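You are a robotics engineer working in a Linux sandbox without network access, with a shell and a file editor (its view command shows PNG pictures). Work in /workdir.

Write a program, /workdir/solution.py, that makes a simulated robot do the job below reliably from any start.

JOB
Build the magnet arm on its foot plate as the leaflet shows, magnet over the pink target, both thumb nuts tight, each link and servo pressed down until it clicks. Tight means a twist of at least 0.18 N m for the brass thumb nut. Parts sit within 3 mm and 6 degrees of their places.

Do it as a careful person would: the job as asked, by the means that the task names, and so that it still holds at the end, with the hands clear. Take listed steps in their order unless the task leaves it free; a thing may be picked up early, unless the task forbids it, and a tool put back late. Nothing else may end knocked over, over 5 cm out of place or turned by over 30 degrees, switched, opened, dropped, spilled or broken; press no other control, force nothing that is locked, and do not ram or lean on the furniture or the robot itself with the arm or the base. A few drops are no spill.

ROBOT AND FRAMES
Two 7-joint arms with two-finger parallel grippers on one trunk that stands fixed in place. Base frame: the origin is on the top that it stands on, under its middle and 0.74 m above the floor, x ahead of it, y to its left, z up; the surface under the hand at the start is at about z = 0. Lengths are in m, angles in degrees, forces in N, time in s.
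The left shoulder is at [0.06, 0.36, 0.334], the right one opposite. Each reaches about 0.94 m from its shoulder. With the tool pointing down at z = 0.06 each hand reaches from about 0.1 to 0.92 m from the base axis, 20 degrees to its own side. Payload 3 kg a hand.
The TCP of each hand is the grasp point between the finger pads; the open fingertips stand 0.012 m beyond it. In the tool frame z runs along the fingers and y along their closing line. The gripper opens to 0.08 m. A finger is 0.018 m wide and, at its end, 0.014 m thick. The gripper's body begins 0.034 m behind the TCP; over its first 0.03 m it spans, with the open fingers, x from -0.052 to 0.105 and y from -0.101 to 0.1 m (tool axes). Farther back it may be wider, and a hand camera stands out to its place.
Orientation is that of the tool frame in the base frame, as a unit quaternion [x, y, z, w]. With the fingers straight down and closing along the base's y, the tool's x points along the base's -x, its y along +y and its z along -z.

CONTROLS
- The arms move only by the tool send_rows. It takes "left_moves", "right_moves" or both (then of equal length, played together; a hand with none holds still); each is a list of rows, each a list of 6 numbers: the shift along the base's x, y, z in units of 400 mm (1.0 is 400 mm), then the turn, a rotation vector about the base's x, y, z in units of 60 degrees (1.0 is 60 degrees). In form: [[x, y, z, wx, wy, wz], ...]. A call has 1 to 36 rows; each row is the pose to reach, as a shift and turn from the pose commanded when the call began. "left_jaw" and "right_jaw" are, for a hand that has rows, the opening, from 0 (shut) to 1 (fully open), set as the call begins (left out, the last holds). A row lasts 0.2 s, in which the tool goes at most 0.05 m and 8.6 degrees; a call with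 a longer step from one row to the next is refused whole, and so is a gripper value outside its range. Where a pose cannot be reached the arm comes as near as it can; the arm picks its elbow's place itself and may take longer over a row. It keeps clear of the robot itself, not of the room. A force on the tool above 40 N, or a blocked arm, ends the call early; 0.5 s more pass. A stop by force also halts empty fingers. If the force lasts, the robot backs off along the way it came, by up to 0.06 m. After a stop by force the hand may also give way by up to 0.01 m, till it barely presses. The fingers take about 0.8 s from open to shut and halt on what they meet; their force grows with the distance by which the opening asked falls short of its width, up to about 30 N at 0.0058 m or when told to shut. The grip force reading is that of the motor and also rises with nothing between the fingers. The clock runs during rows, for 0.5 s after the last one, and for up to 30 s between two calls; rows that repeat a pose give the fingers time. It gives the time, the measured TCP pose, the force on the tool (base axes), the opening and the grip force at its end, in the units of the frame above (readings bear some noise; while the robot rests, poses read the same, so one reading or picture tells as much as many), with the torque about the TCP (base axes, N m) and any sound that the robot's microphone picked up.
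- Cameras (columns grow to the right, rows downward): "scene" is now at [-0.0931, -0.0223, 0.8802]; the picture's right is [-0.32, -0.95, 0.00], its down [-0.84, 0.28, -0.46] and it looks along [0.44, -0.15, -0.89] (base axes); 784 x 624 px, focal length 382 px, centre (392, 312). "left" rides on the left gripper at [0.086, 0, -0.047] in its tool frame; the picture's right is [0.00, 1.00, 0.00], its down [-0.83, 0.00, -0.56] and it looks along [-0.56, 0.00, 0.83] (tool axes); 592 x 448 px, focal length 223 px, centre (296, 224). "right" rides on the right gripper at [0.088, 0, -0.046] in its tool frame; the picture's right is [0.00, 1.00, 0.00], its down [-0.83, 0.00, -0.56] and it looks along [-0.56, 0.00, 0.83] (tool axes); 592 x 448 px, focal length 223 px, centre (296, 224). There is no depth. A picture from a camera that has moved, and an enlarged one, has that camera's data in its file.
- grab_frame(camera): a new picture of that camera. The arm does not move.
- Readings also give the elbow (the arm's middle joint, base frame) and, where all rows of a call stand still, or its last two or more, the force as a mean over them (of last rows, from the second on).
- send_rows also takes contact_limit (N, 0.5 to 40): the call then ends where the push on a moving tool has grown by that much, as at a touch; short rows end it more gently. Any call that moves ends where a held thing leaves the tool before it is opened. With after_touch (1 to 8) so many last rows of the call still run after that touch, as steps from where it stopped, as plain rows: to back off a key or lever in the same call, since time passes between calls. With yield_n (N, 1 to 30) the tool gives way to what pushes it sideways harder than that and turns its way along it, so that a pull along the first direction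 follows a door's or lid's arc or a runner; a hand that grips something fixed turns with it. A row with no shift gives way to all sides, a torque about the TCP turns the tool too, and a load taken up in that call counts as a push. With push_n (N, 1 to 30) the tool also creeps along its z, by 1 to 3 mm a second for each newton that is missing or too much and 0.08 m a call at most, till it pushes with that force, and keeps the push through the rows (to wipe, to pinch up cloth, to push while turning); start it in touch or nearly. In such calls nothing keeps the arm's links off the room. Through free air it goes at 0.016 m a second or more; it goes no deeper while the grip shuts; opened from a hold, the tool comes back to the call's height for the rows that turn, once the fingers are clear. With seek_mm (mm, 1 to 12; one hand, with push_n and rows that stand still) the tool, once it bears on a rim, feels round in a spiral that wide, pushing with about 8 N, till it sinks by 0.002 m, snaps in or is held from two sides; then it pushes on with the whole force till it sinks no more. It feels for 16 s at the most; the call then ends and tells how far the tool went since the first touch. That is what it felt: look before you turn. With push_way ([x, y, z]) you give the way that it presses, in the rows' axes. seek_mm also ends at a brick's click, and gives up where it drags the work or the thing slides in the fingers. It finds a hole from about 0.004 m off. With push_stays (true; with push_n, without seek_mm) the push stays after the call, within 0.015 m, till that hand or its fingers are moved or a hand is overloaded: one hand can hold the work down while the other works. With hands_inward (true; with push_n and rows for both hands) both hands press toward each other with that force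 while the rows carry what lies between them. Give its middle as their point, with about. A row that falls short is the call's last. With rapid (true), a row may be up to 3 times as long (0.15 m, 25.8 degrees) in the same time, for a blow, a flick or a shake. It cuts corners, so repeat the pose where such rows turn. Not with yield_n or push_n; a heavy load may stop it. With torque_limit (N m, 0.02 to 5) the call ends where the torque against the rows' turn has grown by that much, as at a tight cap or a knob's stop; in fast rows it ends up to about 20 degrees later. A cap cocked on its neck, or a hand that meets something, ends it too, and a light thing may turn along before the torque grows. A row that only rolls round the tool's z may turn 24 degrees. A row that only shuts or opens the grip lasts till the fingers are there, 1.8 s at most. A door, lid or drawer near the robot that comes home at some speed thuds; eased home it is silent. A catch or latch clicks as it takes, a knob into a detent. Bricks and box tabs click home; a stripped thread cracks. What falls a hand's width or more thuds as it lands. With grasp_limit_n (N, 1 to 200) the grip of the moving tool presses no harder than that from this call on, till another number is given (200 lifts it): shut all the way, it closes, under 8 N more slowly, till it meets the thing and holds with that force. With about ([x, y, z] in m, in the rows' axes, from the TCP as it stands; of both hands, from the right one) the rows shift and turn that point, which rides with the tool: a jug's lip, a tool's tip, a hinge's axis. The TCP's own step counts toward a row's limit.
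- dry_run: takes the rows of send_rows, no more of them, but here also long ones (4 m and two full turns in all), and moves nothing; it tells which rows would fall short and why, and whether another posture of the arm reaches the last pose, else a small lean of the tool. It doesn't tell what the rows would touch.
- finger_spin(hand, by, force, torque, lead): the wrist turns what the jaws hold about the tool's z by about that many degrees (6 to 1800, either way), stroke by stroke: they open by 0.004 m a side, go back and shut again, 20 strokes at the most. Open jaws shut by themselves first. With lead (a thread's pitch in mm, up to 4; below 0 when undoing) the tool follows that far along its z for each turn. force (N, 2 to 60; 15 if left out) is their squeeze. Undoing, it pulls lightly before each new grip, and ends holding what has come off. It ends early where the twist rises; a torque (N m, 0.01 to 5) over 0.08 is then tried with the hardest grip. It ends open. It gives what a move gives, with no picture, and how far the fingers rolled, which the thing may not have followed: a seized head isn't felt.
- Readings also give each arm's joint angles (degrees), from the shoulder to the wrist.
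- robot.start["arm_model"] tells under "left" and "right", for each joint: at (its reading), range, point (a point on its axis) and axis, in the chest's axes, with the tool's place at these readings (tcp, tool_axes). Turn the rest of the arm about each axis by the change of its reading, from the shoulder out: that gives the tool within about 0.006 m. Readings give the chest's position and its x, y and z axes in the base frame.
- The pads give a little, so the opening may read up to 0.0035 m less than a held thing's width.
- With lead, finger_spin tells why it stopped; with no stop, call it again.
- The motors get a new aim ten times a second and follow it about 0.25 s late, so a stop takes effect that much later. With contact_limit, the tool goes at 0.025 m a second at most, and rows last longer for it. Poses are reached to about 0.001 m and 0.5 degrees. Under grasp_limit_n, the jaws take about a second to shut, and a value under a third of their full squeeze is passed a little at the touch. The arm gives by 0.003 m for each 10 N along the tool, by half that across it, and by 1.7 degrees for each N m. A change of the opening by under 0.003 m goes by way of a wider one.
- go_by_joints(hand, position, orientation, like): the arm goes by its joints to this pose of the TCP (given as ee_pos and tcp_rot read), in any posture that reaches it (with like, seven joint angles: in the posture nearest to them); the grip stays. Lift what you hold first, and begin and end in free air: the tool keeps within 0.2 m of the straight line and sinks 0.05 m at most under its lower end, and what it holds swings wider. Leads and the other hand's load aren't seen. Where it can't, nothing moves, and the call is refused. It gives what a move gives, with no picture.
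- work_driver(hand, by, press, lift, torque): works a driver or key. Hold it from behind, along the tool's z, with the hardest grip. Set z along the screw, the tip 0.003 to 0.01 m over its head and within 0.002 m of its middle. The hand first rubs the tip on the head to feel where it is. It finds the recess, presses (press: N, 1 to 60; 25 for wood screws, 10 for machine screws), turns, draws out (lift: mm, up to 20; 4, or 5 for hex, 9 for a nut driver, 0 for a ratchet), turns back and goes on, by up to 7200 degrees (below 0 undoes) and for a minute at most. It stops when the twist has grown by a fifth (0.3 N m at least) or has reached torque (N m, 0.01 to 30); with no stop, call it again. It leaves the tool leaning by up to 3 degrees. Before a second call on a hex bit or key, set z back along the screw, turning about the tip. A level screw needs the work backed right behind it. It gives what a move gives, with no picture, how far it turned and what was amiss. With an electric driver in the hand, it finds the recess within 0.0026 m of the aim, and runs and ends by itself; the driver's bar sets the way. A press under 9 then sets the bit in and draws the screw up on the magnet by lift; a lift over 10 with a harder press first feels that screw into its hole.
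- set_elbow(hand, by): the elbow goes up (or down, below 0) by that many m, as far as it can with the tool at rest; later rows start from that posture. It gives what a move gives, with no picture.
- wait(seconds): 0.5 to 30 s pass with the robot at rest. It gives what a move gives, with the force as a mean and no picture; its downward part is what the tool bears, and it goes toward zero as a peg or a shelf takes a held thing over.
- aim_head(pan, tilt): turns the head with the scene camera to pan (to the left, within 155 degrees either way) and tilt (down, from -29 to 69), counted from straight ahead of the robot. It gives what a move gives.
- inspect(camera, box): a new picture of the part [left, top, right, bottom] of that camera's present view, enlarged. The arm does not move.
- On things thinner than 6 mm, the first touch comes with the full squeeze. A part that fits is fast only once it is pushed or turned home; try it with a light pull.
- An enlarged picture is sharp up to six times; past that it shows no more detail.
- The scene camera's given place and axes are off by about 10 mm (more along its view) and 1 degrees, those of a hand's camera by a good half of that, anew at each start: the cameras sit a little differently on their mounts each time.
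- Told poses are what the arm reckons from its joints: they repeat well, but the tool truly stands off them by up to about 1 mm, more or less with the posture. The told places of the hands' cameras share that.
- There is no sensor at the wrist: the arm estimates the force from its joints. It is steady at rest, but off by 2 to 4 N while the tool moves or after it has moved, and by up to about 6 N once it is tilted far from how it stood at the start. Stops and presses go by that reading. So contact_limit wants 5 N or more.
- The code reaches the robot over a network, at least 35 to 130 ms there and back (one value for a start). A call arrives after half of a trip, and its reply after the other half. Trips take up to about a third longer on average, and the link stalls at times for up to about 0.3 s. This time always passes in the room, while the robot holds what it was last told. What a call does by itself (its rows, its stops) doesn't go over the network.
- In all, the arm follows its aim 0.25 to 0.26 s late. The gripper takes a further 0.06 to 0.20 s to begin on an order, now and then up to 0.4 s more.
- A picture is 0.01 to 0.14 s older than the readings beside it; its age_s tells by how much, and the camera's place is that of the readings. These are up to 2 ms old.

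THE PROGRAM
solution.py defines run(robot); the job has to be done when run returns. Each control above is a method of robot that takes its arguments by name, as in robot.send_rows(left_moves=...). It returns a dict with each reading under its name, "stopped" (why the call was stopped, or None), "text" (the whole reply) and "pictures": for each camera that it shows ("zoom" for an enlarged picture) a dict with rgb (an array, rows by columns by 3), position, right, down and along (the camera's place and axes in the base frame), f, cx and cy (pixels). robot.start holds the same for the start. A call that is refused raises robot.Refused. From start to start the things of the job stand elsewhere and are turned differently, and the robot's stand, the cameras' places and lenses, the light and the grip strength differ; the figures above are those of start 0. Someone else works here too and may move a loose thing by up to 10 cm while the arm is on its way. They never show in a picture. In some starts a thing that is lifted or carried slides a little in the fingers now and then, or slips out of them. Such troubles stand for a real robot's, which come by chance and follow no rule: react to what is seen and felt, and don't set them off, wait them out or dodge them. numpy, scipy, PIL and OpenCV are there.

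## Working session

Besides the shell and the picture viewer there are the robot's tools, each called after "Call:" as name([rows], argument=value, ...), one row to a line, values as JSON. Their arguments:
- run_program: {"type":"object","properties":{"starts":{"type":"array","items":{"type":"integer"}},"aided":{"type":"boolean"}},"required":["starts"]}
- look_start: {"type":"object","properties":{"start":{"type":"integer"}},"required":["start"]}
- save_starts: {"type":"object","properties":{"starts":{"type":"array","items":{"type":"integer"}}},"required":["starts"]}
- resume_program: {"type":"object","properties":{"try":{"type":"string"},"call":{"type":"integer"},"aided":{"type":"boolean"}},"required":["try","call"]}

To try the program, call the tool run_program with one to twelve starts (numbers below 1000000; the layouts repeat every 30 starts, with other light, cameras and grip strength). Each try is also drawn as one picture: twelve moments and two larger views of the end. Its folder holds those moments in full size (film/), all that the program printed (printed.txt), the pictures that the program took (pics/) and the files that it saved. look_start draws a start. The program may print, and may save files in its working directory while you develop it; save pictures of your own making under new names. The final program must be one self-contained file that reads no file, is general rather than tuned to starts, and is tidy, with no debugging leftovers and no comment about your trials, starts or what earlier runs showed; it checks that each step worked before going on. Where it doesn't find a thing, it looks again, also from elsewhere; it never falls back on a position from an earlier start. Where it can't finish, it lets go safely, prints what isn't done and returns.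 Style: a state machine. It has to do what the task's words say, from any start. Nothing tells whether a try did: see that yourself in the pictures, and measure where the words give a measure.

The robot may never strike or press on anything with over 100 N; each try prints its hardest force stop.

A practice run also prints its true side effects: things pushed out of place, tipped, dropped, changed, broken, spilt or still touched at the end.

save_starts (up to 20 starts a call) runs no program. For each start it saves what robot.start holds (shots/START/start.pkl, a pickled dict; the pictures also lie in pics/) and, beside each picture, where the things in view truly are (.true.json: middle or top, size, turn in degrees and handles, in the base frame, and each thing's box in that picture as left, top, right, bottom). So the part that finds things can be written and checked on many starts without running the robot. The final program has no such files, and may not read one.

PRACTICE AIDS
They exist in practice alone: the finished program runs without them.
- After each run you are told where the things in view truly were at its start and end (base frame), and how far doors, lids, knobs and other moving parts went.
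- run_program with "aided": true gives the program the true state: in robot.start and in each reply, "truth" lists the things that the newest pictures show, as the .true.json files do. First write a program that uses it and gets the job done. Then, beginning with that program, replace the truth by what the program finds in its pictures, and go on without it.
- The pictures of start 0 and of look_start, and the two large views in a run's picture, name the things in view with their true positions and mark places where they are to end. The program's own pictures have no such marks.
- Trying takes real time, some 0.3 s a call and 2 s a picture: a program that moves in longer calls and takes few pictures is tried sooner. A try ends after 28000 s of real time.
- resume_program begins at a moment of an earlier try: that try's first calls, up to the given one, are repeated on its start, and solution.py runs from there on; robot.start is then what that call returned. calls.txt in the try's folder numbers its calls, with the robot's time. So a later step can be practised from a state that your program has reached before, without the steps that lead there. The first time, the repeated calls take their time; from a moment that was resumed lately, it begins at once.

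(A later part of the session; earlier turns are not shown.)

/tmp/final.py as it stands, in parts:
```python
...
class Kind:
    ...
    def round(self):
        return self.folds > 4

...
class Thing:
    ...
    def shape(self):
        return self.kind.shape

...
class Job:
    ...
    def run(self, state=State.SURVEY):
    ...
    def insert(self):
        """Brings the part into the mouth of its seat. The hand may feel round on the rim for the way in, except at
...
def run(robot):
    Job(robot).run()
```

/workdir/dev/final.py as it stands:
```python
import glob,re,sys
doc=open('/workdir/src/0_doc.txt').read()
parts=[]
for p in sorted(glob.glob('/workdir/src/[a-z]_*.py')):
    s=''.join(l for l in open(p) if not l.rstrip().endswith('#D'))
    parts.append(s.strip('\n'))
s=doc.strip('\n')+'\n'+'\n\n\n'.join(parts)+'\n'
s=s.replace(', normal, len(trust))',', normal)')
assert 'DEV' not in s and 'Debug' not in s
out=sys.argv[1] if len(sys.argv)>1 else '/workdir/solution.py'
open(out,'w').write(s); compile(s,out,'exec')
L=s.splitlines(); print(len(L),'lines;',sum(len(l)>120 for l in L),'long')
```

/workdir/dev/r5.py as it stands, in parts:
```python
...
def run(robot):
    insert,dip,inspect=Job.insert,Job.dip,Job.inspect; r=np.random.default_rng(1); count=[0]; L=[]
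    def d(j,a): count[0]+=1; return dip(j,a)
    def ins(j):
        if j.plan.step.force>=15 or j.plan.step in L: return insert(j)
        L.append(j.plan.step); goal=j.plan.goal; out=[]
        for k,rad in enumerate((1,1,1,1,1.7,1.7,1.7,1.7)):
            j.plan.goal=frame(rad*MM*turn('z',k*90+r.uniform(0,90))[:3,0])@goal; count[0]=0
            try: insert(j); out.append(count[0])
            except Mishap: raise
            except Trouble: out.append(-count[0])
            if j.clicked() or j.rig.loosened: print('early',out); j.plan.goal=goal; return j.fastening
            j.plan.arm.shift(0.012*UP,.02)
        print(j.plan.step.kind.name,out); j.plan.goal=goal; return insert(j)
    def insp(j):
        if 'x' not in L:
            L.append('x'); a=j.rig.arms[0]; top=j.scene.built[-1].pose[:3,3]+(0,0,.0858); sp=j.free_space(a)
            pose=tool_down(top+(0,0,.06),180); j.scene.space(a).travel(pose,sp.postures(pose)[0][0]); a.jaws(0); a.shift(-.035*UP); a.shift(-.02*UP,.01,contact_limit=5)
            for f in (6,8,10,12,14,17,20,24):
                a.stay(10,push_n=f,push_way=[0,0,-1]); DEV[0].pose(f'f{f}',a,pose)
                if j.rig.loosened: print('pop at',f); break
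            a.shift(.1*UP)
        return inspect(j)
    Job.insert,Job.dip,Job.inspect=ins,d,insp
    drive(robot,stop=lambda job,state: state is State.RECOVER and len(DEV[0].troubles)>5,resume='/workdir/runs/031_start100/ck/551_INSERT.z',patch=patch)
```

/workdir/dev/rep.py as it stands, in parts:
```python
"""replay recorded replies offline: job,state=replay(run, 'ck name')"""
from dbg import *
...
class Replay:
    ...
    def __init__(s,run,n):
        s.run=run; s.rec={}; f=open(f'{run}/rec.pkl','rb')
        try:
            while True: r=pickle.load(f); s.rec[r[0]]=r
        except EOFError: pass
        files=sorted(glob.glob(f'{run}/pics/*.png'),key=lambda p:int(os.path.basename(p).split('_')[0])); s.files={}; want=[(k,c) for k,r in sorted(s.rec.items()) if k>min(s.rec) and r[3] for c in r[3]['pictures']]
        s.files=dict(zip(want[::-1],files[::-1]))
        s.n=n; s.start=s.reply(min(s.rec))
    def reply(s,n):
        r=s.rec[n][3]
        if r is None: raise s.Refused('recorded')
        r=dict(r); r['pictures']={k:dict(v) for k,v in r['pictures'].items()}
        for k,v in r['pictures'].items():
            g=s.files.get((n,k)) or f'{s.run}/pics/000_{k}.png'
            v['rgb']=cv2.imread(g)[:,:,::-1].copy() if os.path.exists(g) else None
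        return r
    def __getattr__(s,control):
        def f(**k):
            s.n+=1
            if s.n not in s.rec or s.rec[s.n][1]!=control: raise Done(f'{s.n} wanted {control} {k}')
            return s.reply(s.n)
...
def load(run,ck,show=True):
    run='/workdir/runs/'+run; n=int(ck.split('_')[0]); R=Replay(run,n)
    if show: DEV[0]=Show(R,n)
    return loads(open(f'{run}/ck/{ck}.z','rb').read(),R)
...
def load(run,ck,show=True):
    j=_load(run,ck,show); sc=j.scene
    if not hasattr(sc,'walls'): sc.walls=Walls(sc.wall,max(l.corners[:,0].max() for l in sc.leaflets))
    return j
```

Call:
run_program(starts=[20,21,22,23,24,25,26,27,28,29,203,216])

```text
start 20: the program ran to its end; ended at 268 s after 181 calls; force stops 0; side effects: none; picture: runs/038_start20/film.png
truly, at the start (base frame, m): base servo middle [0.137, 0.092, 0.024], turned 53.0 degrees; red magnet coil middle [0.251, 0.186, 0.027], turned 147.0 degrees; steel magnet core middle [0.272, -0.354, 0.047], turned 83.0 degrees; brass thumb nut middle [0.187, 0.008, 0.008], turned -7.0 degrees; brass thumb nut middle [0.444, 0.277, 0.008], turned 159.0 degrees; grey turntable middle [0.178, 0.306, 0.011], turned 113.0 degrees; shoulder servo middle [0.404, 0.17, 0.026], turned -172.0 degrees; red link middle [0.439, -0.055, 0.055], turned 98.0 degrees; elbow servo middle [0.356, -0.244, 0.021], turned 40.0 degrees; yellow link middle [0.112, -0.121, 0.018], turned 103.0 degrees; blue magnet bracket middle [0.238, -0.252, 0.006], turned -149.0 degrees; magnet arm leaflet middle [0.583, -0.125, 0.133], turned -88.0 degrees; gear drive leaflet middle [0.593, 0.45, 0.133], turned -90.0 degrees; drilled wood block middle [0.272, -0.354, 0.025], turned -97.0 degrees
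truly, at the end (base frame, m): base servo middle [0.137, 0.092, 0.024], turned 53.0 degrees; red magnet coil middle [0.251, 0.186, 0.027], turned 147.0 degrees; steel magnet core middle [0.272, -0.354, 0.047], turned 83.0 degrees; brass thumb nut middle [0.187, 0.008, 0.008], turned -7.0 degrees; brass thumb nut middle [0.444, 0.277, 0.008], turned 159.0 degrees; grey turntable middle [0.178, 0.306, 0.011], turned 113.0 degrees; shoulder servo middle [0.404, 0.17, 0.026], turned -172.0 degrees; red link middle [0.439, -0.055, 0.055], turned 98.0 degrees; elbow servo middle [0.356, -0.244, 0.021], turned 40.0 degrees; yellow link middle [0.112, -0.121, 0.018], turned 103.0 degrees; blue magnet bracket middle [0.238, -0.252, 0.006], turned -149.0 degrees
Stopped because the foot plate is not to be seen. Not done: base servo, brass thumb nut, brass thumb nut, grey turntable, shoulder servo, red link, elbow servo, yellow link, blue magnet bracket, red magnet coil, steel magnet core.

start 21: the program ran to its end; ended at 300 s after 189 calls; force stops 0; side effects: none; picture: runs/038_start21/film.png
truly, at the start (base frame, m): base servo middle [0.133, 0.198, 0.024], turned -149.0 degrees; red magnet coil middle [0.229, 0.053, 0.027], turned -150.0 degrees; steel magnet core middle [0.348, -0.338, 0.047], turned 125.0 degrees; brass thumb nut middle [0.13, -0.214, 0.008], turned -63.0 degrees; brass thumb nut middle [0.154, 0.056, 0.008], turned 149.0 degrees; grey turntable middle [0.258, 0.204, 0.011], turned -99.0 degrees; shoulder servo middle [0.384, 0.321, 0.026], turned -41.0 degrees; red link middle [0.426, -0.023, 0.055], turned -169.0 degrees; elbow servo middle [0.445, -0.084, 0.021], turned -79.0 degrees; yellow link middle [0.193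, -0.077, 0.018], turned 112.0 degrees; blue magnet bracket middle [0.292, -0.194, 0.006], turned 55.0 degrees; gear drive leaflet middle [0.593, 0.45, 0.133], turned -90.0 degrees; magnet arm leaflet middle [0.603, -0.021, 0.133], turned -87.0 degrees; drilled wood block middle [0.348, -0.338, 0.025], turned -55.0 degrees
truly, at the end (base frame, m): base servo middle [0.133, 0.198, 0.024], turned -149.0 degrees; red magnet coil middle [0.229, 0.053, 0.027], turned -150.0 degrees; steel magnet core middle [0.348, -0.338, 0.047], turned 125.0 degrees; brass thumb nut middle [0.13, -0.214, 0.008], turned -63.0 degrees; brass thumb nut middle [0.154, 0.056, 0.008], turned 149.0 degrees; grey turntable middle [0.258, 0.204, 0.011], turned -99.0 degrees; shoulder servo middle [0.384, 0.321, 0.026], turned -41.0 degrees; red link middle [0.426, -0.023, 0.055], turned -169.0 degrees; elbow servo middle [0.445, -0.084, 0.021], turned -79.0 degrees; yellow link middle [0.193, -0.077, 0.018], turned 112.0 degrees; blue magnet bracket middle [0.292, -0.194, 0.006], turned 55.0 degrees
Stopped because the foot plate is not to be seen. Not done: base servo, brass thumb nut, brass thumb nut, grey turntable, shoulder servo, red link, elbow servo, yellow link, blue magnet bracket, red magnet coil, steel magnet core.

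start 22: the program ran to its end; ended at 332 s after 188 calls; force stops 0; side effects: none; picture: runs/038_start22/film.png
truly, at the start (base frame, m): base servo middle [0.255, 0.191, 0.024], turned 59.0 degrees; red magnet coil middle [0.082, 0.221, 0.027], turned 68.0 degrees; steel magnet core middle [0.203, -0.341, 0.047], turned 85.0 degrees; brass thumb nut middle [0.221, -0.058, 0.008], turned 90.0 degrees; brass thumb nut middle [0.509, 0.184, 0.008], turned -155.0 degrees; grey turntable middle [0.399, 0.311, 0.011], turned 157.0 degrees; shoulder servo middle [0.391, 0.171, 0.026], turned 10.0 degrees; red link middle [0.113, -0.029, 0.055], turned 157.0 degrees; elbow servo middle [0.226, -0.131, 0.021], turned 119.0 degrees; yellow link middle [0.29, -0.229, 0.018], turned 25.0 degrees; blue magnet bracket middle [0.291, -0.432, 0.006], turned -80.0 degrees; magnet arm leaflet middle [0.563, -0.106, 0.133], turned -92.0 degrees; gear drive leaflet middle [0.593, 0.45, 0.133], turned -90.0 degrees
truly, at the end (base frame, m): base servo middle [0.255, 0.191, 0.024], turned 59.0 degrees; red magnet coil middle [0.082, 0.221, 0.027], turned 68.0 degrees; steel magnet core middle [0.203, -0.341, 0.047], turned 85.0 degrees; brass thumb nut middle [0.221, -0.058, 0.008], turned 90.0 degrees; brass thumb nut middle [0.509, 0.184, 0.008], turned -155.0 degrees; grey turntable middle [0.399, 0.311, 0.011], turned 157.0 degrees; shoulder servo middle [0.391, 0.171, 0.026], turned 10.0 degrees; red link middle [0.113, -0.029, 0.055], turned 157.0 degrees; elbow servo middle [0.226, -0.131, 0.021], turned 119.0 degrees; yellow link middle [0.29, -0.229, 0.018], turned 25.0 degrees; blue magnet bracket middle [0.291, -0.432, 0.006], turned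 -80.0 degrees
Stopped because the foot plate is not to be seen. Not done: base servo, brass thumb nut, brass thumb nut, grey turntable, shoulder servo, red link, elbow servo, yellow link, blue magnet bracket, red magnet coil, steel magnet core.

start 23: the program ran to its end; ended at 286 s after 181 calls; force stops 0; side effects: none; picture: runs/038_start23/film.png
truly, at the start (base frame, m): base servo middle [0.322, 0.285, 0.024], turned -2.0 degrees; red magnet coil middle [0.335, 0.358, 0.027], turned -9.0 degrees; steel magnet core middle [0.253, -0.184, 0.047], turned 110.0 degrees; brass thumb nut middle [0.371, 0.233, 0.008], turned -173.0 degrees; brass thumb nut middle [0.139, -0.131, 0.008], turned -61.0 degrees; grey turntable middle [0.132, 0.11, 0.011], turned -69.0 degrees; shoulder servo middle [0.401, 0.158, 0.026], turned 27.0 degrees; red link middle [0.184, -0.275, 0.055], turned -169.0 degrees; elbow servo middle [0.283, -0.383, 0.021], turned 150.0 degrees; yellow link middle [0.361, -0.256, 0.018], turned -51.0 degrees; blue magnet bracket middle [0.402, 0.003, 0.006], turned 11.0 degrees; magnet arm leaflet middle [0.553, 0.062, 0.133], turned -90.0 degrees; gear drive leaflet middle [0.543, 0.5, 0.133], turned -90.0 degrees; drilled wood block middle [0.253, -0.184, 0.025], turned -70.0 degrees
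truly, at the end (base frame, m): base servo middle [0.322, 0.285, 0.024], turned -2.0 degrees; red magnet coil middle [0.335, 0.358, 0.027], turned -9.0 degrees; steel magnet core middle [0.253, -0.184, 0.047], turned 110.0 degrees; brass thumb nut middle [0.371, 0.233, 0.008], turned -173.0 degrees; brass thumb nut middle [0.139, -0.131, 0.008], turned -61.0 degrees; grey turntable middle [0.132, 0.11, 0.011], turned -69.0 degrees; shoulder servo middle [0.401, 0.158, 0.026], turned 27.0 degrees; red link middle [0.184, -0.275, 0.055], turned -169.0 degrees; elbow servo middle [0.283, -0.383, 0.021], turned 150.0 degrees; yellow link middle [0.361, -0.256, 0.018], turned -51.0 degrees; blue magnet bracket middle [0.402, 0.003, 0.006], turned 11.0 degrees
Stopped because the foot plate is not to be seen. Not done: base servo, brass thumb nut, brass thumb nut, grey turntable, shoulder servo, red link, elbow servo, yellow link, blue magnet bracket, red magnet coil, steel magnet core.

start 24: the program ran to its end; ended at 363 s after 209 calls; force stops 0; side effects: none; picture: runs/038_start24/film.png
truly, at the start (base frame, m): base servo middle [0.23, 0.021, 0.024], turned 166.0 degrees; red magnet coil middle [0.371, 0.233, 0.027], turned -21.0 degrees; steel magnet core middle [0.291, -0.38, 0.047], turned 56.0 degrees; brass thumb nut middle [0.406, -0.178, 0.008], turned -71.0 degrees; brass thumb nut middle [0.137, 0.084, 0.008], turned -66.0 degrees; grey turntable middle [0.254, 0.242, 0.011], turned 152.0 degrees; shoulder servo middle [0.3, 0.345, 0.026], turned 173.0 degrees; red link middle [0.243, -0.275, 0.055], turned -105.0 degrees; elbow servo middle [0.381, -0.403, 0.021], turned -146.0 degrees; yellow link middle [0.161,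 -0.151, 0.018], turned 179.0 degrees; blue magnet bracket middle [0.111, -0.063, 0.006], turned 0.0 degrees; magnet arm leaflet middle [0.575, -0.083, 0.133], turned -85.0 degrees; drilled wood block middle [0.291, -0.38, 0.025], turned -124.0 degrees
truly, at the end (base frame, m): base servo middle [0.23, 0.021, 0.024], turned 166.0 degrees; red magnet coil middle [0.371, 0.233, 0.027], turned -21.0 degrees; steel magnet core middle [0.291, -0.38, 0.047], turned 56.0 degrees; brass thumb nut middle [0.406, -0.178, 0.008], turned -71.0 degrees; brass thumb nut middle [0.137, 0.084, 0.008], turned -66.0 degrees; grey turntable middle [0.254, 0.242, 0.011], turned 152.0 degrees; shoulder servo middle [0.3, 0.345, 0.026], turned 173.0 degrees; red link middle [0.243, -0.275, 0.055], turned -105.0 degrees; elbow servo middle [0.381, -0.403, 0.021], turned -146.0 degrees; yellow link middle [0.161, -0.151, 0.018], turned 179.0 degrees; blue magnet bracket middle [0.111, -0.063, 0.006], turned 0.0 degrees
Stopped because the foot plate is not to be seen. Not done: base servo, brass thumb nut, brass thumb nut, grey turntable, shoulder servo, red link, elbow servo, yellow link, blue magnet bracket, red magnet coil, steel magnet core.

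start 25: the program ran to its end; ended at 365 s after 195 calls; force stops 0; side effects: none; picture: runs/038_start25/film.png
truly, at the start (base frame, m): base servo middle [0.256, 0.133, 0.024], turned -2.0 degrees; red magnet coil middle [0.299, 0.047, 0.027], turned 70.0 degrees; steel magnet core middle [0.314, -0.47, 0.047], turned 56.0 degrees; brass thumb nut middle [0.441, 0.131, 0.008], turned 70.0 degrees; brass thumb nut middle [0.163, 0.222, 0.008], turned -50.0 degrees; grey turntable middle [0.431, -0.232, 0.011], turned -81.0 degrees; shoulder servo middle [0.26, -0.111, 0.026], turned 70.0 degrees; red link middle [0.427, -0.491, 0.055], turned 149.0 degrees; elbow servo middle [0.4, -0.324, 0.021], turned -68.0 degrees; yellow link middle [0.14, 0.027, 0.018], turned 177.0 degrees; blue magnet bracket middle [0.189, -0.248, 0.006], turned -104.0 degrees; magnet arm leaflet middle [0.611, -0.093, 0.133], turned -92.0 degrees; drilled wood block middle [0.314, -0.47, 0.025], turned -124.0 degrees; gear drive leaflet middle [0.593, 0.35, 0.133], turned -90.0 degrees
truly, at the end (base frame, m): base servo middle [0.256, 0.133, 0.024], turned -2.0 degrees; red magnet coil middle [0.299, 0.047, 0.027], turned 70.0 degrees; steel magnet core middle [0.314, -0.47, 0.047], turned 56.0 degrees; brass thumb nut middle [0.441, 0.131, 0.008], turned 70.0 degrees; brass thumb nut middle [0.163, 0.222, 0.008], turned -50.0 degrees; grey turntable middle [0.431, -0.232, 0.011], turned -81.0 degrees; shoulder servo middle [0.26, -0.111, 0.026], turned 70.0 degrees; red link middle [0.427, -0.491, 0.055], turned 149.0 degrees; elbow servo middle [0.4, -0.324, 0.021], turned -68.0 degrees; yellow link middle [0.14, 0.027, 0.018], turned 177.0 degrees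; blue magnet bracket middle [0.189, -0.248, 0.006], turned -104.0 degrees
Stopped because the foot plate is not to be seen. Not done: base servo, brass thumb nut, brass thumb nut, grey turntable, shoulder servo, red link, elbow servo, yellow link, blue magnet bracket, red magnet coil, steel magnet core.

start 26: the program ran to its end; ended at 284 s after 181 calls; force stops 0; side effects: none; picture: runs/038_start26/film.png
truly, at the start (base frame, m): base servo middle [0.316, 0.191, 0.024], turned -89.0 degrees; red magnet coil middle [0.458, 0.132, 0.027], turned 158.0 degrees; steel magnet core middle [0.189, -0.27, 0.047], turned 66.0 degrees; brass thumb nut middle [0.113, 0.194, 0.008], turned 84.0 degrees; brass thumb nut middle [0.199, 0.193, 0.008], turned 152.0 degrees; grey turntable middle [0.178, 0.017, 0.011], turned -117.0 degrees; shoulder servo middle [0.335, 0.335, 0.026], turned -56.0 degrees; red link middle [0.319, -0.335, 0.055], turned 178.0 degrees; elbow servo middle [0.313, -0.213, 0.021], turned -78.0 degrees; yellow link middle [0.194, -0.127, 0.018], turned 173.0 degrees; blue magnet bracket middle [0.401, -0.189, 0.006], turned -172.0 degrees; magnet arm leaflet middle [0.599, -0.066, 0.133], turned -90.0 degrees; gear drive leaflet middle [0.593, 0.45, 0.133], turned -90.0 degrees; red thumb nut middle [0.224, 0.441, 0.081], turned -90.0 degrees
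truly, at the end (base frame, m): base servo middle [0.316, 0.191, 0.024], turned -89.0 degrees; red magnet coil middle [0.458, 0.132, 0.027], turned 158.0 degrees; steel magnet core middle [0.189, -0.27, 0.047], turned 66.0 degrees; brass thumb nut middle [0.113, 0.194, 0.008], turned 84.0 degrees; brass thumb nut middle [0.199, 0.193, 0.008], turned 152.0 degrees; grey turntable middle [0.178, 0.017, 0.011], turned -117.0 degrees; shoulder servo middle [0.335, 0.335, 0.026], turned -56.0 degrees; red link middle [0.319, -0.335, 0.055], turned 178.0 degrees; elbow servo middle [0.313, -0.213, 0.021], turned -78.0 degrees; yellow link middle [0.194, -0.127, 0.018], turned 173.0 degrees; blue magnet bracket middle [0.401, -0.189, 0.006], turned -172.0 degrees
Stopped because the foot plate is not to be seen. Not done: base servo, brass thumb nut, brass thumb nut, grey turntable, shoulder servo, red link, elbow servo, yellow link, blue magnet bracket, red magnet coil, steel magnet core.

start 27: the program ran to its end; ended at 342 s after 189 calls; force stops 0; side effects: none; picture: runs/038_start27/film.png
truly, at the start (base frame, m): base servo middle [0.239, 0.315, 0.024], turned 26.0 degrees; red magnet coil middle [0.442, 0.039, 0.027], turned -43.0 degrees; steel magnet core middle [0.338, -0.375, 0.047], turned 101.0 degrees; brass thumb nut middle [0.323, -0.208, 0.008], turned 88.0 degrees; brass thumb nut middle [0.4, 0.284, 0.008], turned -24.0 degrees; grey turntable middle [0.028, 0.106, 0.011], turned 116.0 degrees; shoulder servo middle [0.247, 0.194, 0.026], turned -117.0 degrees; red link middle [0.252, -0.289, 0.055], turned -17.0 degrees; elbow servo middle [0.371, -0.306, 0.021], turned 89.0 degrees; yellow link middle [0.176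, 0.051, 0.018], turned -29.0 degrees; blue magnet bracket middle [0.183, -0.13, 0.006], turned 31.0 degrees; magnet arm leaflet middle [0.594, -0.016, 0.133], turned -95.0 degrees; gear drive leaflet middle [0.593, 0.45, 0.133], turned -90.0 degrees; drilled wood block middle [0.338, -0.375, 0.025], turned -79.0 degrees
truly, at the end (base frame, m): base servo middle [0.239, 0.315, 0.024], turned 26.0 degrees; red magnet coil middle [0.442, 0.039, 0.027], turned -43.0 degrees; steel magnet core middle [0.338, -0.375, 0.047], turned 101.0 degrees; brass thumb nut middle [0.323, -0.208, 0.008], turned 88.0 degrees; brass thumb nut middle [0.4, 0.284, 0.008], turned -24.0 degrees; grey turntable middle [0.028, 0.106, 0.011], turned 116.0 degrees; shoulder servo middle [0.247, 0.194, 0.026], turned -117.0 degrees; red link middle [0.252, -0.289, 0.055], turned -17.0 degrees; elbow servo middle [0.371, -0.306, 0.021], turned 89.0 degrees; yellow link middle [0.176, 0.051, 0.018], turned -29.0 degrees; blue magnet bracket middle [0.183, -0.13, 0.006], turned 31.0 degrees
Stopped because the foot plate is not to be seen. Not done: base servo, brass thumb nut, brass thumb nut, grey turntable, shoulder servo, red link, elbow servo, yellow link, blue magnet bracket, red magnet coil, steel magnet core.

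start 28: the program ran to its end; ended at 331 s after 198 calls; force stops 0; side effects: none; picture: runs/038_start28/film.png
truly, at the start (base frame, m): base servo middle [0.313, 0.131, 0.024], turned -123.0 degrees; red magnet coil middle [0.21, 0.18, 0.027], turned 94.0 degrees; steel magnet core middle [0.253, -0.254, 0.047], turned 64.0 degrees; brass thumb nut middle [0.445, 0.352, 0.008], turned 91.0 degrees; brass thumb nut middle [0.463, 0.15, 0.008], turned 15.0 degrees; grey turntable middle [0.297, 0.235, 0.011], turned 175.0 degrees; shoulder servo middle [0.183, 0.129, 0.026], turned 168.0 degrees; red link middle [0.162, 0.002, 0.055], turned -10.0 degrees; elbow servo middle [0.179, -0.249, 0.021], turned 26.0 degrees; yellow link middle [0.354, -0.288, 0.018], turned 124.0 degrees; blue magnet bracket middle [0.211, -0.16, 0.006], turned -9.0 degrees; magnet arm leaflet middle [0.617, -0.046, 0.133], turned -91.0 degrees; drilled wood block middle [0.253, -0.254, 0.025], turned -116.0 degrees; gear drive leaflet middle [0.593, 0.45, 0.133], turned -90.0 degrees
truly, at the end (base frame, m): base servo middle [0.313, 0.131, 0.024], turned -123.0 degrees; red magnet coil middle [0.21, 0.18, 0.027], turned 94.0 degrees; steel magnet core middle [0.253, -0.254, 0.047], turned 64.0 degrees; brass thumb nut middle [0.445, 0.352, 0.008], turned 91.0 degrees; brass thumb nut middle [0.463, 0.15, 0.008], turned 15.0 degrees; grey turntable middle [0.297, 0.235, 0.011], turned 175.0 degrees; shoulder servo middle [0.183, 0.129, 0.026], turned 168.0 degrees; red link middle [0.162, 0.002, 0.055], turned -10.0 degrees; elbow servo middle [0.179, -0.249, 0.021], turned 26.0 degrees; yellow link middle [0.354, -0.288, 0.018], turned 124.0 degrees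; blue magnet bracket middle [0.211, -0.16, 0.006], turned -9.0 degrees
Stopped because the foot plate is not to be seen. Not done: base servo, brass thumb nut, brass thumb nut, grey turntable, shoulder servo, red link, elbow servo, yellow link, blue magnet bracket, red magnet coil, steel magnet core.

start 29: the program ran to its end; ended at 330 s after 181 calls; force stops 0; side effects: none; picture: runs/038_start29/film.png
truly, at the start (base frame, m): base servo middle [0.246, 0.024, 0.024], turned -110.0 degrees; red magnet coil middle [0.254, 0.141, 0.027], turned 170.0 degrees; steel magnet core middle [0.26, -0.356, 0.047], turned 115.0 degrees; brass thumb nut middle [0.279, -0.186, 0.008], turned -43.0 degrees; grey turntable middle [0.134, 0.24, 0.011], turned 94.0 degrees; shoulder servo middle [0.289, 0.218, 0.026], turned 71.0 degrees; red link middle [0.222, -0.264, 0.055], turned -96.0 degrees; elbow servo middle [0.298, -0.281, 0.021], turned 0.0 degrees; yellow link middle [0.151, -0.097, 0.018], turned -2.0 degrees; blue magnet bracket middle [0.439, -0.241, 0.006], turned 27.0 degrees; magnet arm leaflet middle [0.605, 0.008, 0.133], turned -89.0 degrees; drilled wood block middle [0.26, -0.356, 0.025], turned -65.0 degrees; gear drive leaflet middle [0.593, 0.45, 0.133], turned -90.0 degrees
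truly, at the end (base frame, m): base servo middle [0.246, 0.024, 0.024], turned -110.0 degrees; red magnet coil middle [0.254, 0.141, 0.027], turned 170.0 degrees; steel magnet core middle [0.26, -0.356, 0.047], turned 115.0 degrees; brass thumb nut middle [0.08, -0.024, 0.008], turned 156.0 degrees; brass thumb nut middle [0.279, -0.186, 0.008], turned -43.0 degrees; grey turntable middle [0.134, 0.24, 0.011], turned 94.0 degrees; shoulder servo middle [0.289, 0.218, 0.026], turned 71.0 degrees; red link middle [0.222, -0.264, 0.055], turned -96.0 degrees; elbow servo middle [0.298, -0.281, 0.021], turned 0.0 degrees; yellow link middle [0.151, -0.097, 0.018], turned -2.0 degrees; blue magnet bracket middle [0.439, -0.241, 0.006], turned 27.0 degrees
Stopped because the foot plate is not to be seen. Not done: base servo, brass thumb nut, brass thumb nut, grey turntable, shoulder servo, red link, elbow servo, yellow link, blue magnet bracket, red magnet coil, steel magnet core.

start 203: the program ran to its end; ended at 290 s after 181 calls; force stops 0; side effects: none; picture: runs/038_start203/film.png
truly, at the start (base frame, m): base servo middle [0.322, 0.285, 0.024], turned -2.0 degrees; red magnet coil middle [0.335, 0.358, 0.027], turned -9.0 degrees; steel magnet core middle [0.253, -0.184, 0.047], turned 110.0 degrees; brass thumb nut middle [0.371, 0.233, 0.008], turned -173.0 degrees; brass thumb nut middle [0.139, -0.131, 0.008], turned -61.0 degrees; grey turntable middle [0.132, 0.11, 0.011], turned -69.0 degrees; shoulder servo middle [0.401, 0.158, 0.026], turned 27.0 degrees; red link middle [0.184, -0.275, 0.055], turned -169.0 degrees; elbow servo middle [0.283, -0.383, 0.021], turned 150.0 degrees; yellow link middle [0.361,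 -0.256, 0.018], turned -51.0 degrees; blue magnet bracket middle [0.402, 0.003, 0.006], turned 11.0 degrees; magnet arm leaflet middle [0.553, 0.062, 0.133], turned -90.0 degrees; gear drive leaflet middle [0.543, 0.5, 0.133], turned -90.0 degrees; drilled wood block middle [0.253, -0.184, 0.025], turned -70.0 degrees
truly, at the end (base frame, m): base servo middle [0.322, 0.285, 0.024], turned -2.0 degrees; red magnet coil middle [0.335, 0.358, 0.027], turned -9.0 degrees; steel magnet core middle [0.253, -0.184, 0.047], turned 110.0 degrees; brass thumb nut middle [0.371, 0.233, 0.008], turned -173.0 degrees; brass thumb nut middle [0.139, -0.131, 0.008], turned -61.0 degrees; grey turntable middle [0.132, 0.11, 0.011], turned -69.0 degrees; shoulder servo middle [0.401, 0.158, 0.026], turned 27.0 degrees; red link middle [0.184, -0.275, 0.055], turned -169.0 degrees; elbow servo middle [0.283, -0.383, 0.021], turned 150.0 degrees; yellow link middle [0.361, -0.256, 0.018], turned -51.0 degrees; blue magnet bracket middle [0.402, 0.003, 0.006], turned 11.0 degrees
Stopped because the foot plate is not to be seen. Not done: base servo, brass thumb nut, brass thumb nut, grey turntable, shoulder servo, red link, elbow servo, yellow link, blue magnet bracket, red magnet coil, steel magnet core.

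start 216: the program ran to its end; ended at 264 s after 181 calls; force stops 0; side effects: none; picture: runs/038_start216/film.png
truly, at the start (base frame, m): base servo middle [0.234, -0.031, 0.024], turned 173.0 degrees; red magnet coil middle [0.2, 0.212, 0.027], turned 178.0 degrees; steel magnet core middle [0.352, -0.286, 0.047], turned 89.0 degrees; brass thumb nut middle [0.454, 0.079, 0.008], turned -87.0 degrees; brass thumb nut middle [0.259, -0.19, 0.008], turned -113.0 degrees; grey turntable middle [0.354, 0.164, 0.011], turned 27.0 degrees; shoulder servo middle [0.404, 0.269, 0.026], turned -132.0 degrees; elbow servo middle [0.279, -0.299, 0.021], turned -135.0 degrees; yellow link middle [0.452, -0.075, 0.018], turned 101.0 degrees; blue magnet bracket middle [0.082, -0.201, 0.006], turned -49.0 degrees; magnet arm leaflet middle [0.605, -0.004, 0.133], turned -88.0 degrees; drilled wood block middle [0.352, -0.286, 0.025], turned -91.0 degrees
truly, at the end (base frame, m): base servo middle [0.234, -0.031, 0.024], turned 173.0 degrees; red magnet coil middle [0.2, 0.212, 0.027], turned 178.0 degrees; steel magnet core middle [0.352, -0.286, 0.047], turned 89.0 degrees; brass thumb nut middle [0.454, 0.079, 0.008], turned -87.0 degrees; brass thumb nut middle [0.259, -0.19, 0.008], turned -113.0 degrees; grey turntable middle [0.354, 0.164, 0.011], turned 27.0 degrees; shoulder servo middle [0.404, 0.269, 0.026], turned -132.0 degrees; red link middle [0.201, -0.43, 0.055], turned 77.0 degrees; elbow servo middle [0.279, -0.299, 0.021], turned -135.0 degrees; yellow link middle [0.452, -0.075, 0.018], turned 101.0 degrees; blue magnet bracket middle [0.082, -0.201, 0.006], turned -49.0 degrees
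Stopped because the foot plate is not to be seen. Not done: base servo, brass thumb nut, brass thumb nut, grey turntable, shoulder servo, red link, elbow servo, yellow link, blue magnet bracket, red magnet coil, steel magnet core.
```

```bash
cd /workdir; grep -n '#D$' src/[a-z]_*.py | grep -v "DEV\[0\]\.\(log\|found\|pose\|seat\|call\|state\|plan\|error\)" | cut -c1-170; cat src/e_fitting.py
```

```text
src/a_geometry.py:20:class Debug:  #D
src/a_geometry.py:21:    def __getattr__(self, name): return lambda *a, **k: None  #D
src/a_geometry.py:22:DEV = [Debug()]  #D
src/i_finding.py:64:            best[1].score = best[0]  #D
src/i_finding.py:73:        self.votes = votes.max()  #D
# ---------------------------------------------------------------- pictures and pose fitting

class View:
    """A picture with its camera's pose (x right, y down, z along the view)."""

    def __init__(self, picture, correction=np.eye(4)):
        axes = np.array([picture[name] for name in ("right", "down", "along")]).T
        self.told = frame(picture["position"], Rotation.from_matrix(axes).as_matrix())
        self.pose = self.told @ correction
        self.rgb = picture["rgb"]
        self.f, self.centre = picture["f"], np.array([picture["cx"], picture["cy"]]) - 0.5
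        self.size = np.array(self.rgb.shape[1::-1])
        self.smooth = cv2.GaussianBlur(self.rgb.astype(np.float32), (0, 0), 1.0)
        self.brightness = float(np.median(self.smooth[::4, ::4]))

    @property
    def eye(self):
        return self.pose[:3, 3]

    def pixels(self, points):
        local = (np.asarray(points) - self.eye) @ self.pose[:3, :3]
        return self.centre + self.f * local[..., :2] / np.maximum(local[..., 2:], 1e-3)

    def shows(self, pixels, margin=0):
        return ((pixels >= margin) & (pixels < self.size - 1 - margin)).all(-1)

    def scale(self, point):
        """Pixels for each metre at a point."""
        return self.f / max((point - self.eye) @ self.pose[:3, 2], 1e-3)

    def box_around(self, points, margin):
        """The part of this picture, in its own proportions, that shows the points."""
        pixels = np.clip(self.pixels(points), 0, self.size)
        low, high = pixels.min(0), pixels.max(0)
        extent = high - low + 2 * margin * self.scale(np.mean(points, 0))
        half = self.size * np.clip((extent / self.size).max(), 1 / 6, 1) / 2
        middle = np.clip((low + high) / 2, half, self.size - half)
        return np.r_[middle - half, middle + half]

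    def covered(self, things, spheres, paints=None):
        """The pixels taken by some things, or by their pieces of some paints, and by spheres (centre and radius).
        The plate's board counts as table."""
        mask = np.zeros(self.rgb.shape[:2], np.uint8)
        outlines = [carry(thing.pose, prism.corners()) for thing in things for prism in thing.shape.prisms
                    if prism is not PLATE.shape.prisms[0] and (not paints or prism.paint in paints)]
        globe = unit([way for way in np.ndindex(3, 3, 3) if way != (1, 1, 1)] - np.ones(3)) * 1.05
        for corners in outlines + [sphere[:3] + sphere[3] * globe for sphere in spheres]:
            if ((corners - self.eye) @ self.pose[:3, 2]).min() > 0.01:
                cv2.fillConvexPoly(mask, cv2.convexHull(np.round(self.pixels(corners)).astype(np.int32)), 1)
        return mask


def sample(image, pixels):
    pixels = pixels.astype(np.float32)
    return cv2.remap(image, pixels[..., 0], pixels[..., 1], cv2.INTER_LINEAR, borderMode=cv2.BORDER_REPLICATE)


def hidden_by(things, points, eye):
    points = points + 0.3 * MM * unit(eye - points)
    hidden = np.zeros(len(points), bool)
    for thing in things:
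        back = inverse(thing.pose)
        hidden[~hidden] = thing.shape.hides(carry(back, points[~hidden]), carry(back, eye))
    return hidden


@dataclass
class Fit:
    """A fitted pose; the share of the shape's edge points that the picture shows; how firmly they fix the pose;
    how many are in view; and for a round thing, how far it is truly turned from that pose about its own axis."""
    pose: np.ndarray
    score: float = 0.0
    weight: np.ndarray = field(default_factory=lambda: np.zeros((6, 6)))
    count: int = 0
    spin: float = 0.0


class EdgeMatch:
    """A shape's visible edge points in a view, with the picture's edges found across each."""

    def __init__(self, view, shape, pose, reach, blockers=(), most=900):
        every = max(1, int(len(shape.points) / (3 * most)), int(2.5 / (view.scale(pose[:3, 3]) * shape.STEP)))
        chosen, points = shape.seen_from(carry(inverse(pose), view.eye), every)
        world = carry(pose, points)
        wanted = view.shows(view.pixels(world), 3)
        wanted[wanted] = ~hidden_by(blockers, world[wanted], view.eye)
        self.view, self.chosen, self.points = view, chosen[wanted], points[wanted]
        self.origin = view.pixels(world[wanted])
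        step = view.pixels(carry(pose, self.points + 0.1 * MM * shape.tangents[self.chosen])) - self.origin
        self.across = unit(step)[:, ::-1] * (1, -1)
        if len(self.points):
            self.find_edges(int(reach) + 2, unit(step))

    def find_edges(self, reach, along):
        offsets = np.arange(-reach - 1, reach + 2)
        lines = self.origin[:, None] + offsets[:, None] * self.across[:, None]
        taps = [sample(self.view.smooth, lines + shift * along[:, None]) for shift in (-2, 0, 2)]
        profile = sum(taps) / 3
        slope = np.linalg.norm(profile[:, 2:] - profile[:, :-2], axis=2) / 2
        drift = np.linalg.norm(taps[2] - taps[0], axis=2)[:, 2:-2] / 4
        left, mid, right = slope[:, :-2], slope[:, 1:-1], slope[:, 2:]
        peak = (mid > left) & (mid >= right)
        self.offsets = offsets[2:-2] + 0.5 * (left - right) / np.minimum(left - 2 * mid + right, -1e-9) * peak
        faint = 0.02 * (profile[:, 2:-2].mean(2) + 0.25 * self.view.brightness + 5)
        self.strength = peak * mid ** 2 / (mid ** 2 + faint ** 2 + (3 * drift) ** 2)

    def shifts(self, pose):
        return dot(self.view.pixels(carry(pose, self.points)) - self.origin, self.across)

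    def pull(self, pose, width):
        """For each point: how far the picture's edge lies from it (pixels), and how much that counts."""
        apart = self.offsets - self.shifts(pose)[:, None]
        votes = self.strength * np.exp(-0.5 * (apart / width) ** 2)
        total = votes.sum(1)
        return (votes * apart).sum(1) / (total + 1e-9), total / (total + 0.35)

    def slopes(self, pose):
        """Change of each point's shift with a small motion of the shape in its own frame."""
        to_camera = inverse(self.view.pose) @ pose
        local = carry(to_camera, self.points)
        gradient = np.c_[self.across, -dot(self.across, local[:, :2]) / local[:, 2]] * self.view.f / local[:, 2:]
        gradient = gradient @ to_camera[:3, :3]
        return np.c_[gradient, np.cross(self.points, gradient)]

    def score(self, pose, width):
        apart = self.offsets - self.shifts(pose)[:, None]
        return float((self.strength * np.exp(-0.5 * (apart / width) ** 2)).max(1).mean())


def stiffness(pose, shift, tilt, axes=np.eye(3), spinless=False):
    """A prior on a pose: spreads of its shift (mm) and turn (degrees) along `axes`, in its own frame."""
    own = pose[:3, :3].T @ axes
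    prior = np.zeros((6, 6))
    prior[:3, :3] = own @ np.diag((np.array(shift) * MM) ** -2.0) @ own.T
    prior[3:, 3:] = own @ np.diag(np.radians(tilt) ** -2.0) @ own.T
    prior[5, 5] += 1e8 * spinless
    return prior


def fit_pose(view, shape, guess, reach, prior, blockers=(), most=900):
    """Moves a shape until its edges lie on the picture's, searching `reach` metres around the guess."""
    pose, scale = guess, view.scale(carry(guess, shape.middle))
    width = max(reach * scale / 1.5, 1.5)
    widths = list(np.geomspace(width, 1.2, 2 + int(math.log(width / 1.2) / math.log(1.8))))
    for width in widths:
        match = EdgeMatch(view, shape, pose, 3 * width, blockers, most if width < 3 else most // 2)
        if len(match.points) < 15:
            return Fit(guess)
        for _ in range(6):
            error, trust = match.pull(pose, width)
            slopes = match.slopes(pose)
            weight = trust * min(1.0, 60 / len(trust)) / (0.5 * width) ** 2
            normal = slopes.T @ (weight[:, None] * slopes)
            step = np.linalg.solve(normal + prior, slopes.T @ (weight * error) - prior @ untwist(inverse(guess) @ pose))
            pose = pose @ twist(step)
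    return Fit(pose, match.score(pose, max(1.0, 0.2 * MM * scale)), normal, len(trust))


def merit(fit):
    """In doubt a thing is taken to stand upright."""
    return fit.score + 0.03 * (tilt(fit.pose) < 8)


def best_fit(view, kind, guesses, reach, prior, blockers=(), most=900):
    """The best of the fits from some guesses; `prior` gives the prior for each. A round thing keeps its heading."""
    if kind is NUT and view.scale(guesses[0][:3, 3]) < 4000:
        kind = PLAIN_NUT
    fits = []
    for guess in guesses:
        for phase in (0, 7, -7) if kind is NUT else (0,):
            start = guess @ turn("z", phase)
            fits.append(fit_pose(view, kind.shape, start, reach, prior(start), blockers, most))
            if kind.folds >= 12:
                fits[-1].spin = heading(inverse(guess) @ fits[-1].pose)
                fits[-1].pose = fits[-1].pose @ turn("z", -fits[-1].spin)
    return max(fits, key=merit)
```

```bash
cd /workdir; sed -i "/s=s.replace(', normal/d" dev/final.py; sed -n 55,76p src/i_finding.py; grep -n "\.votes\|\.score" src/i_finding.py; python -B dev/final.py; cat > dev/chk.py <<'EOF'
"""replay a recorded run through the stripped solution.py and compare every call"""
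import sys,glob,os,pickle,cv2,numpy as np,time,traceback
sys.path.insert(0,'/workdir'); import solution
class Done(BaseException): pass
class Replay:
    class Refused(Exception): pass
    def __init__(s,run):
        s.run=run; s.rec={}; f=open(f'{run}/rec.pkl','rb')
        try:
            while True: r=pickle.load(f); s.rec[r[0]]=r
        except EOFError: pass
        files=sorted(glob.glob(f'{run}/pics/*.png'),key=lambda p:int(os.path.basename(p).split('_')[0])); want=[(k,c) for k,r in sorted(s.rec.items()) if k>min(s.rec) and r[3] for c in r[3]['pictures']]
        s.files=dict(zip(want[::-1],files[::-1])); s.n=0; s.start=s.reply(0); s.worst=0
    def reply(s,n):
        r=s.rec[n][3]
        if r is None: raise s.Refused('recorded')
        r=dict(r); r.pop('truth',None); r['pictures']={k:dict(v) for k,v in r['pictures'].items()}
        for k,v in r['pictures'].items():
            g=s.files.get((n,k)) or f'{s.run}/pics/000_{k}.png'
            v['rgb']=cv2.imread(g)[:,:,::-1].copy()
        return r
    def __getattr__(s,control):
        def f(**k):
            s.n+=1
            if s.n not in s.rec or s.rec[s.n][1]!=control: raise Done(f'{s.n} wanted {control}')
            old=s.rec[s.n][2]
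            for a in set(k)|set(old):
                if a not in k or a not in old or np.shape(k[a])!=np.shape(old[a]): raise Done(f'{s.n} {control} differs in {a}')
                if not isinstance(k[a],str): s.worst=max(s.worst,np.abs(np.array(k[a],float)-np.array(old[a],float)).max())
            return s.reply(s.n)
        return f
R=Replay('/workdir/runs/'+sys.argv[1])
try: solution.run(R); print('ran to its end',R.n,'of',max(R.rec))
except Done as d: print('diverged at',d,'of',max(R.rec))
print('largest difference',R.worst,'cpu',round(time.process_time()))
EOF
export OMP_NUM_THREADS=1 OPENBLAS_NUM_THREADS=1; nproc; (python -B dev/chk.py 037_start198 & python -B dev/chk.py 037_start192; wait); grep DROP runs/037_start198/log.txt runs/037_start192/log.txt
```

```text
                kernel = np.zeros((width + 1, width + 1), np.float32)
                kernel[width // 2 - np.round(across * math.tan(math.radians(yaw))).astype(int), across + width // 2] = 1
                votes = cv2.filter2D(edge, -1, kernel / width, borderType=cv2.BORDER_CONSTANT)[fronts]
                i, j = np.unravel_index(votes.argmax(), votes.shape)
                if votes[i, j] > best[0]:
                    best = (votes[i, j], Thing(CARD, frame(self.PLACES[fronts[i], j]) @ turn("z", yaw - 90)))
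            if best[1] is None:
                return found
            found.append(best[1])
            best[1].score = best[0]  #D
            edge[grown(self.behind(found[-1:]), 10)] = 0

    def right_edge(self, leaflets):
        """Where the table meets the side wall: the wood's yellow ends there."""
        change = np.clip(self.step(1, 0.0, 0.02)[..., 2], -0.12, 0.12) * ~grown(self.behind(leaflets), 14)
        votes = change[(self.X > 0.25) & (self.X < 0.7)].mean(0) * (self.Y < -0.3)
        if votes.max() < 0.025:
            raise Trouble("the table's right edge is not to be seen")
        self.votes = votes.max()  #D
        return self.Y[votes.argmax()]

    def read_paints(self, wall, known):
64:            best[1].score = best[0]  #D
73:        self.votes = votes.max()  #D
2894 lines; 0 long
1
diverged at 436 send_rows differs in right_moves of 537
largest difference 0 cpu 63
diverged at 474 send_rows differs in left_jaw of 569
largest difference 4.88967579833637 cpu 83
runs/037_start198/log.txt:435 650s DROP lift blue magnet bracket [0.197,-0.031,0.032]
runs/037_start192/log.txt:473 697s DROP swing blue magnet bracket [0.341,-0.102,0.314]
```

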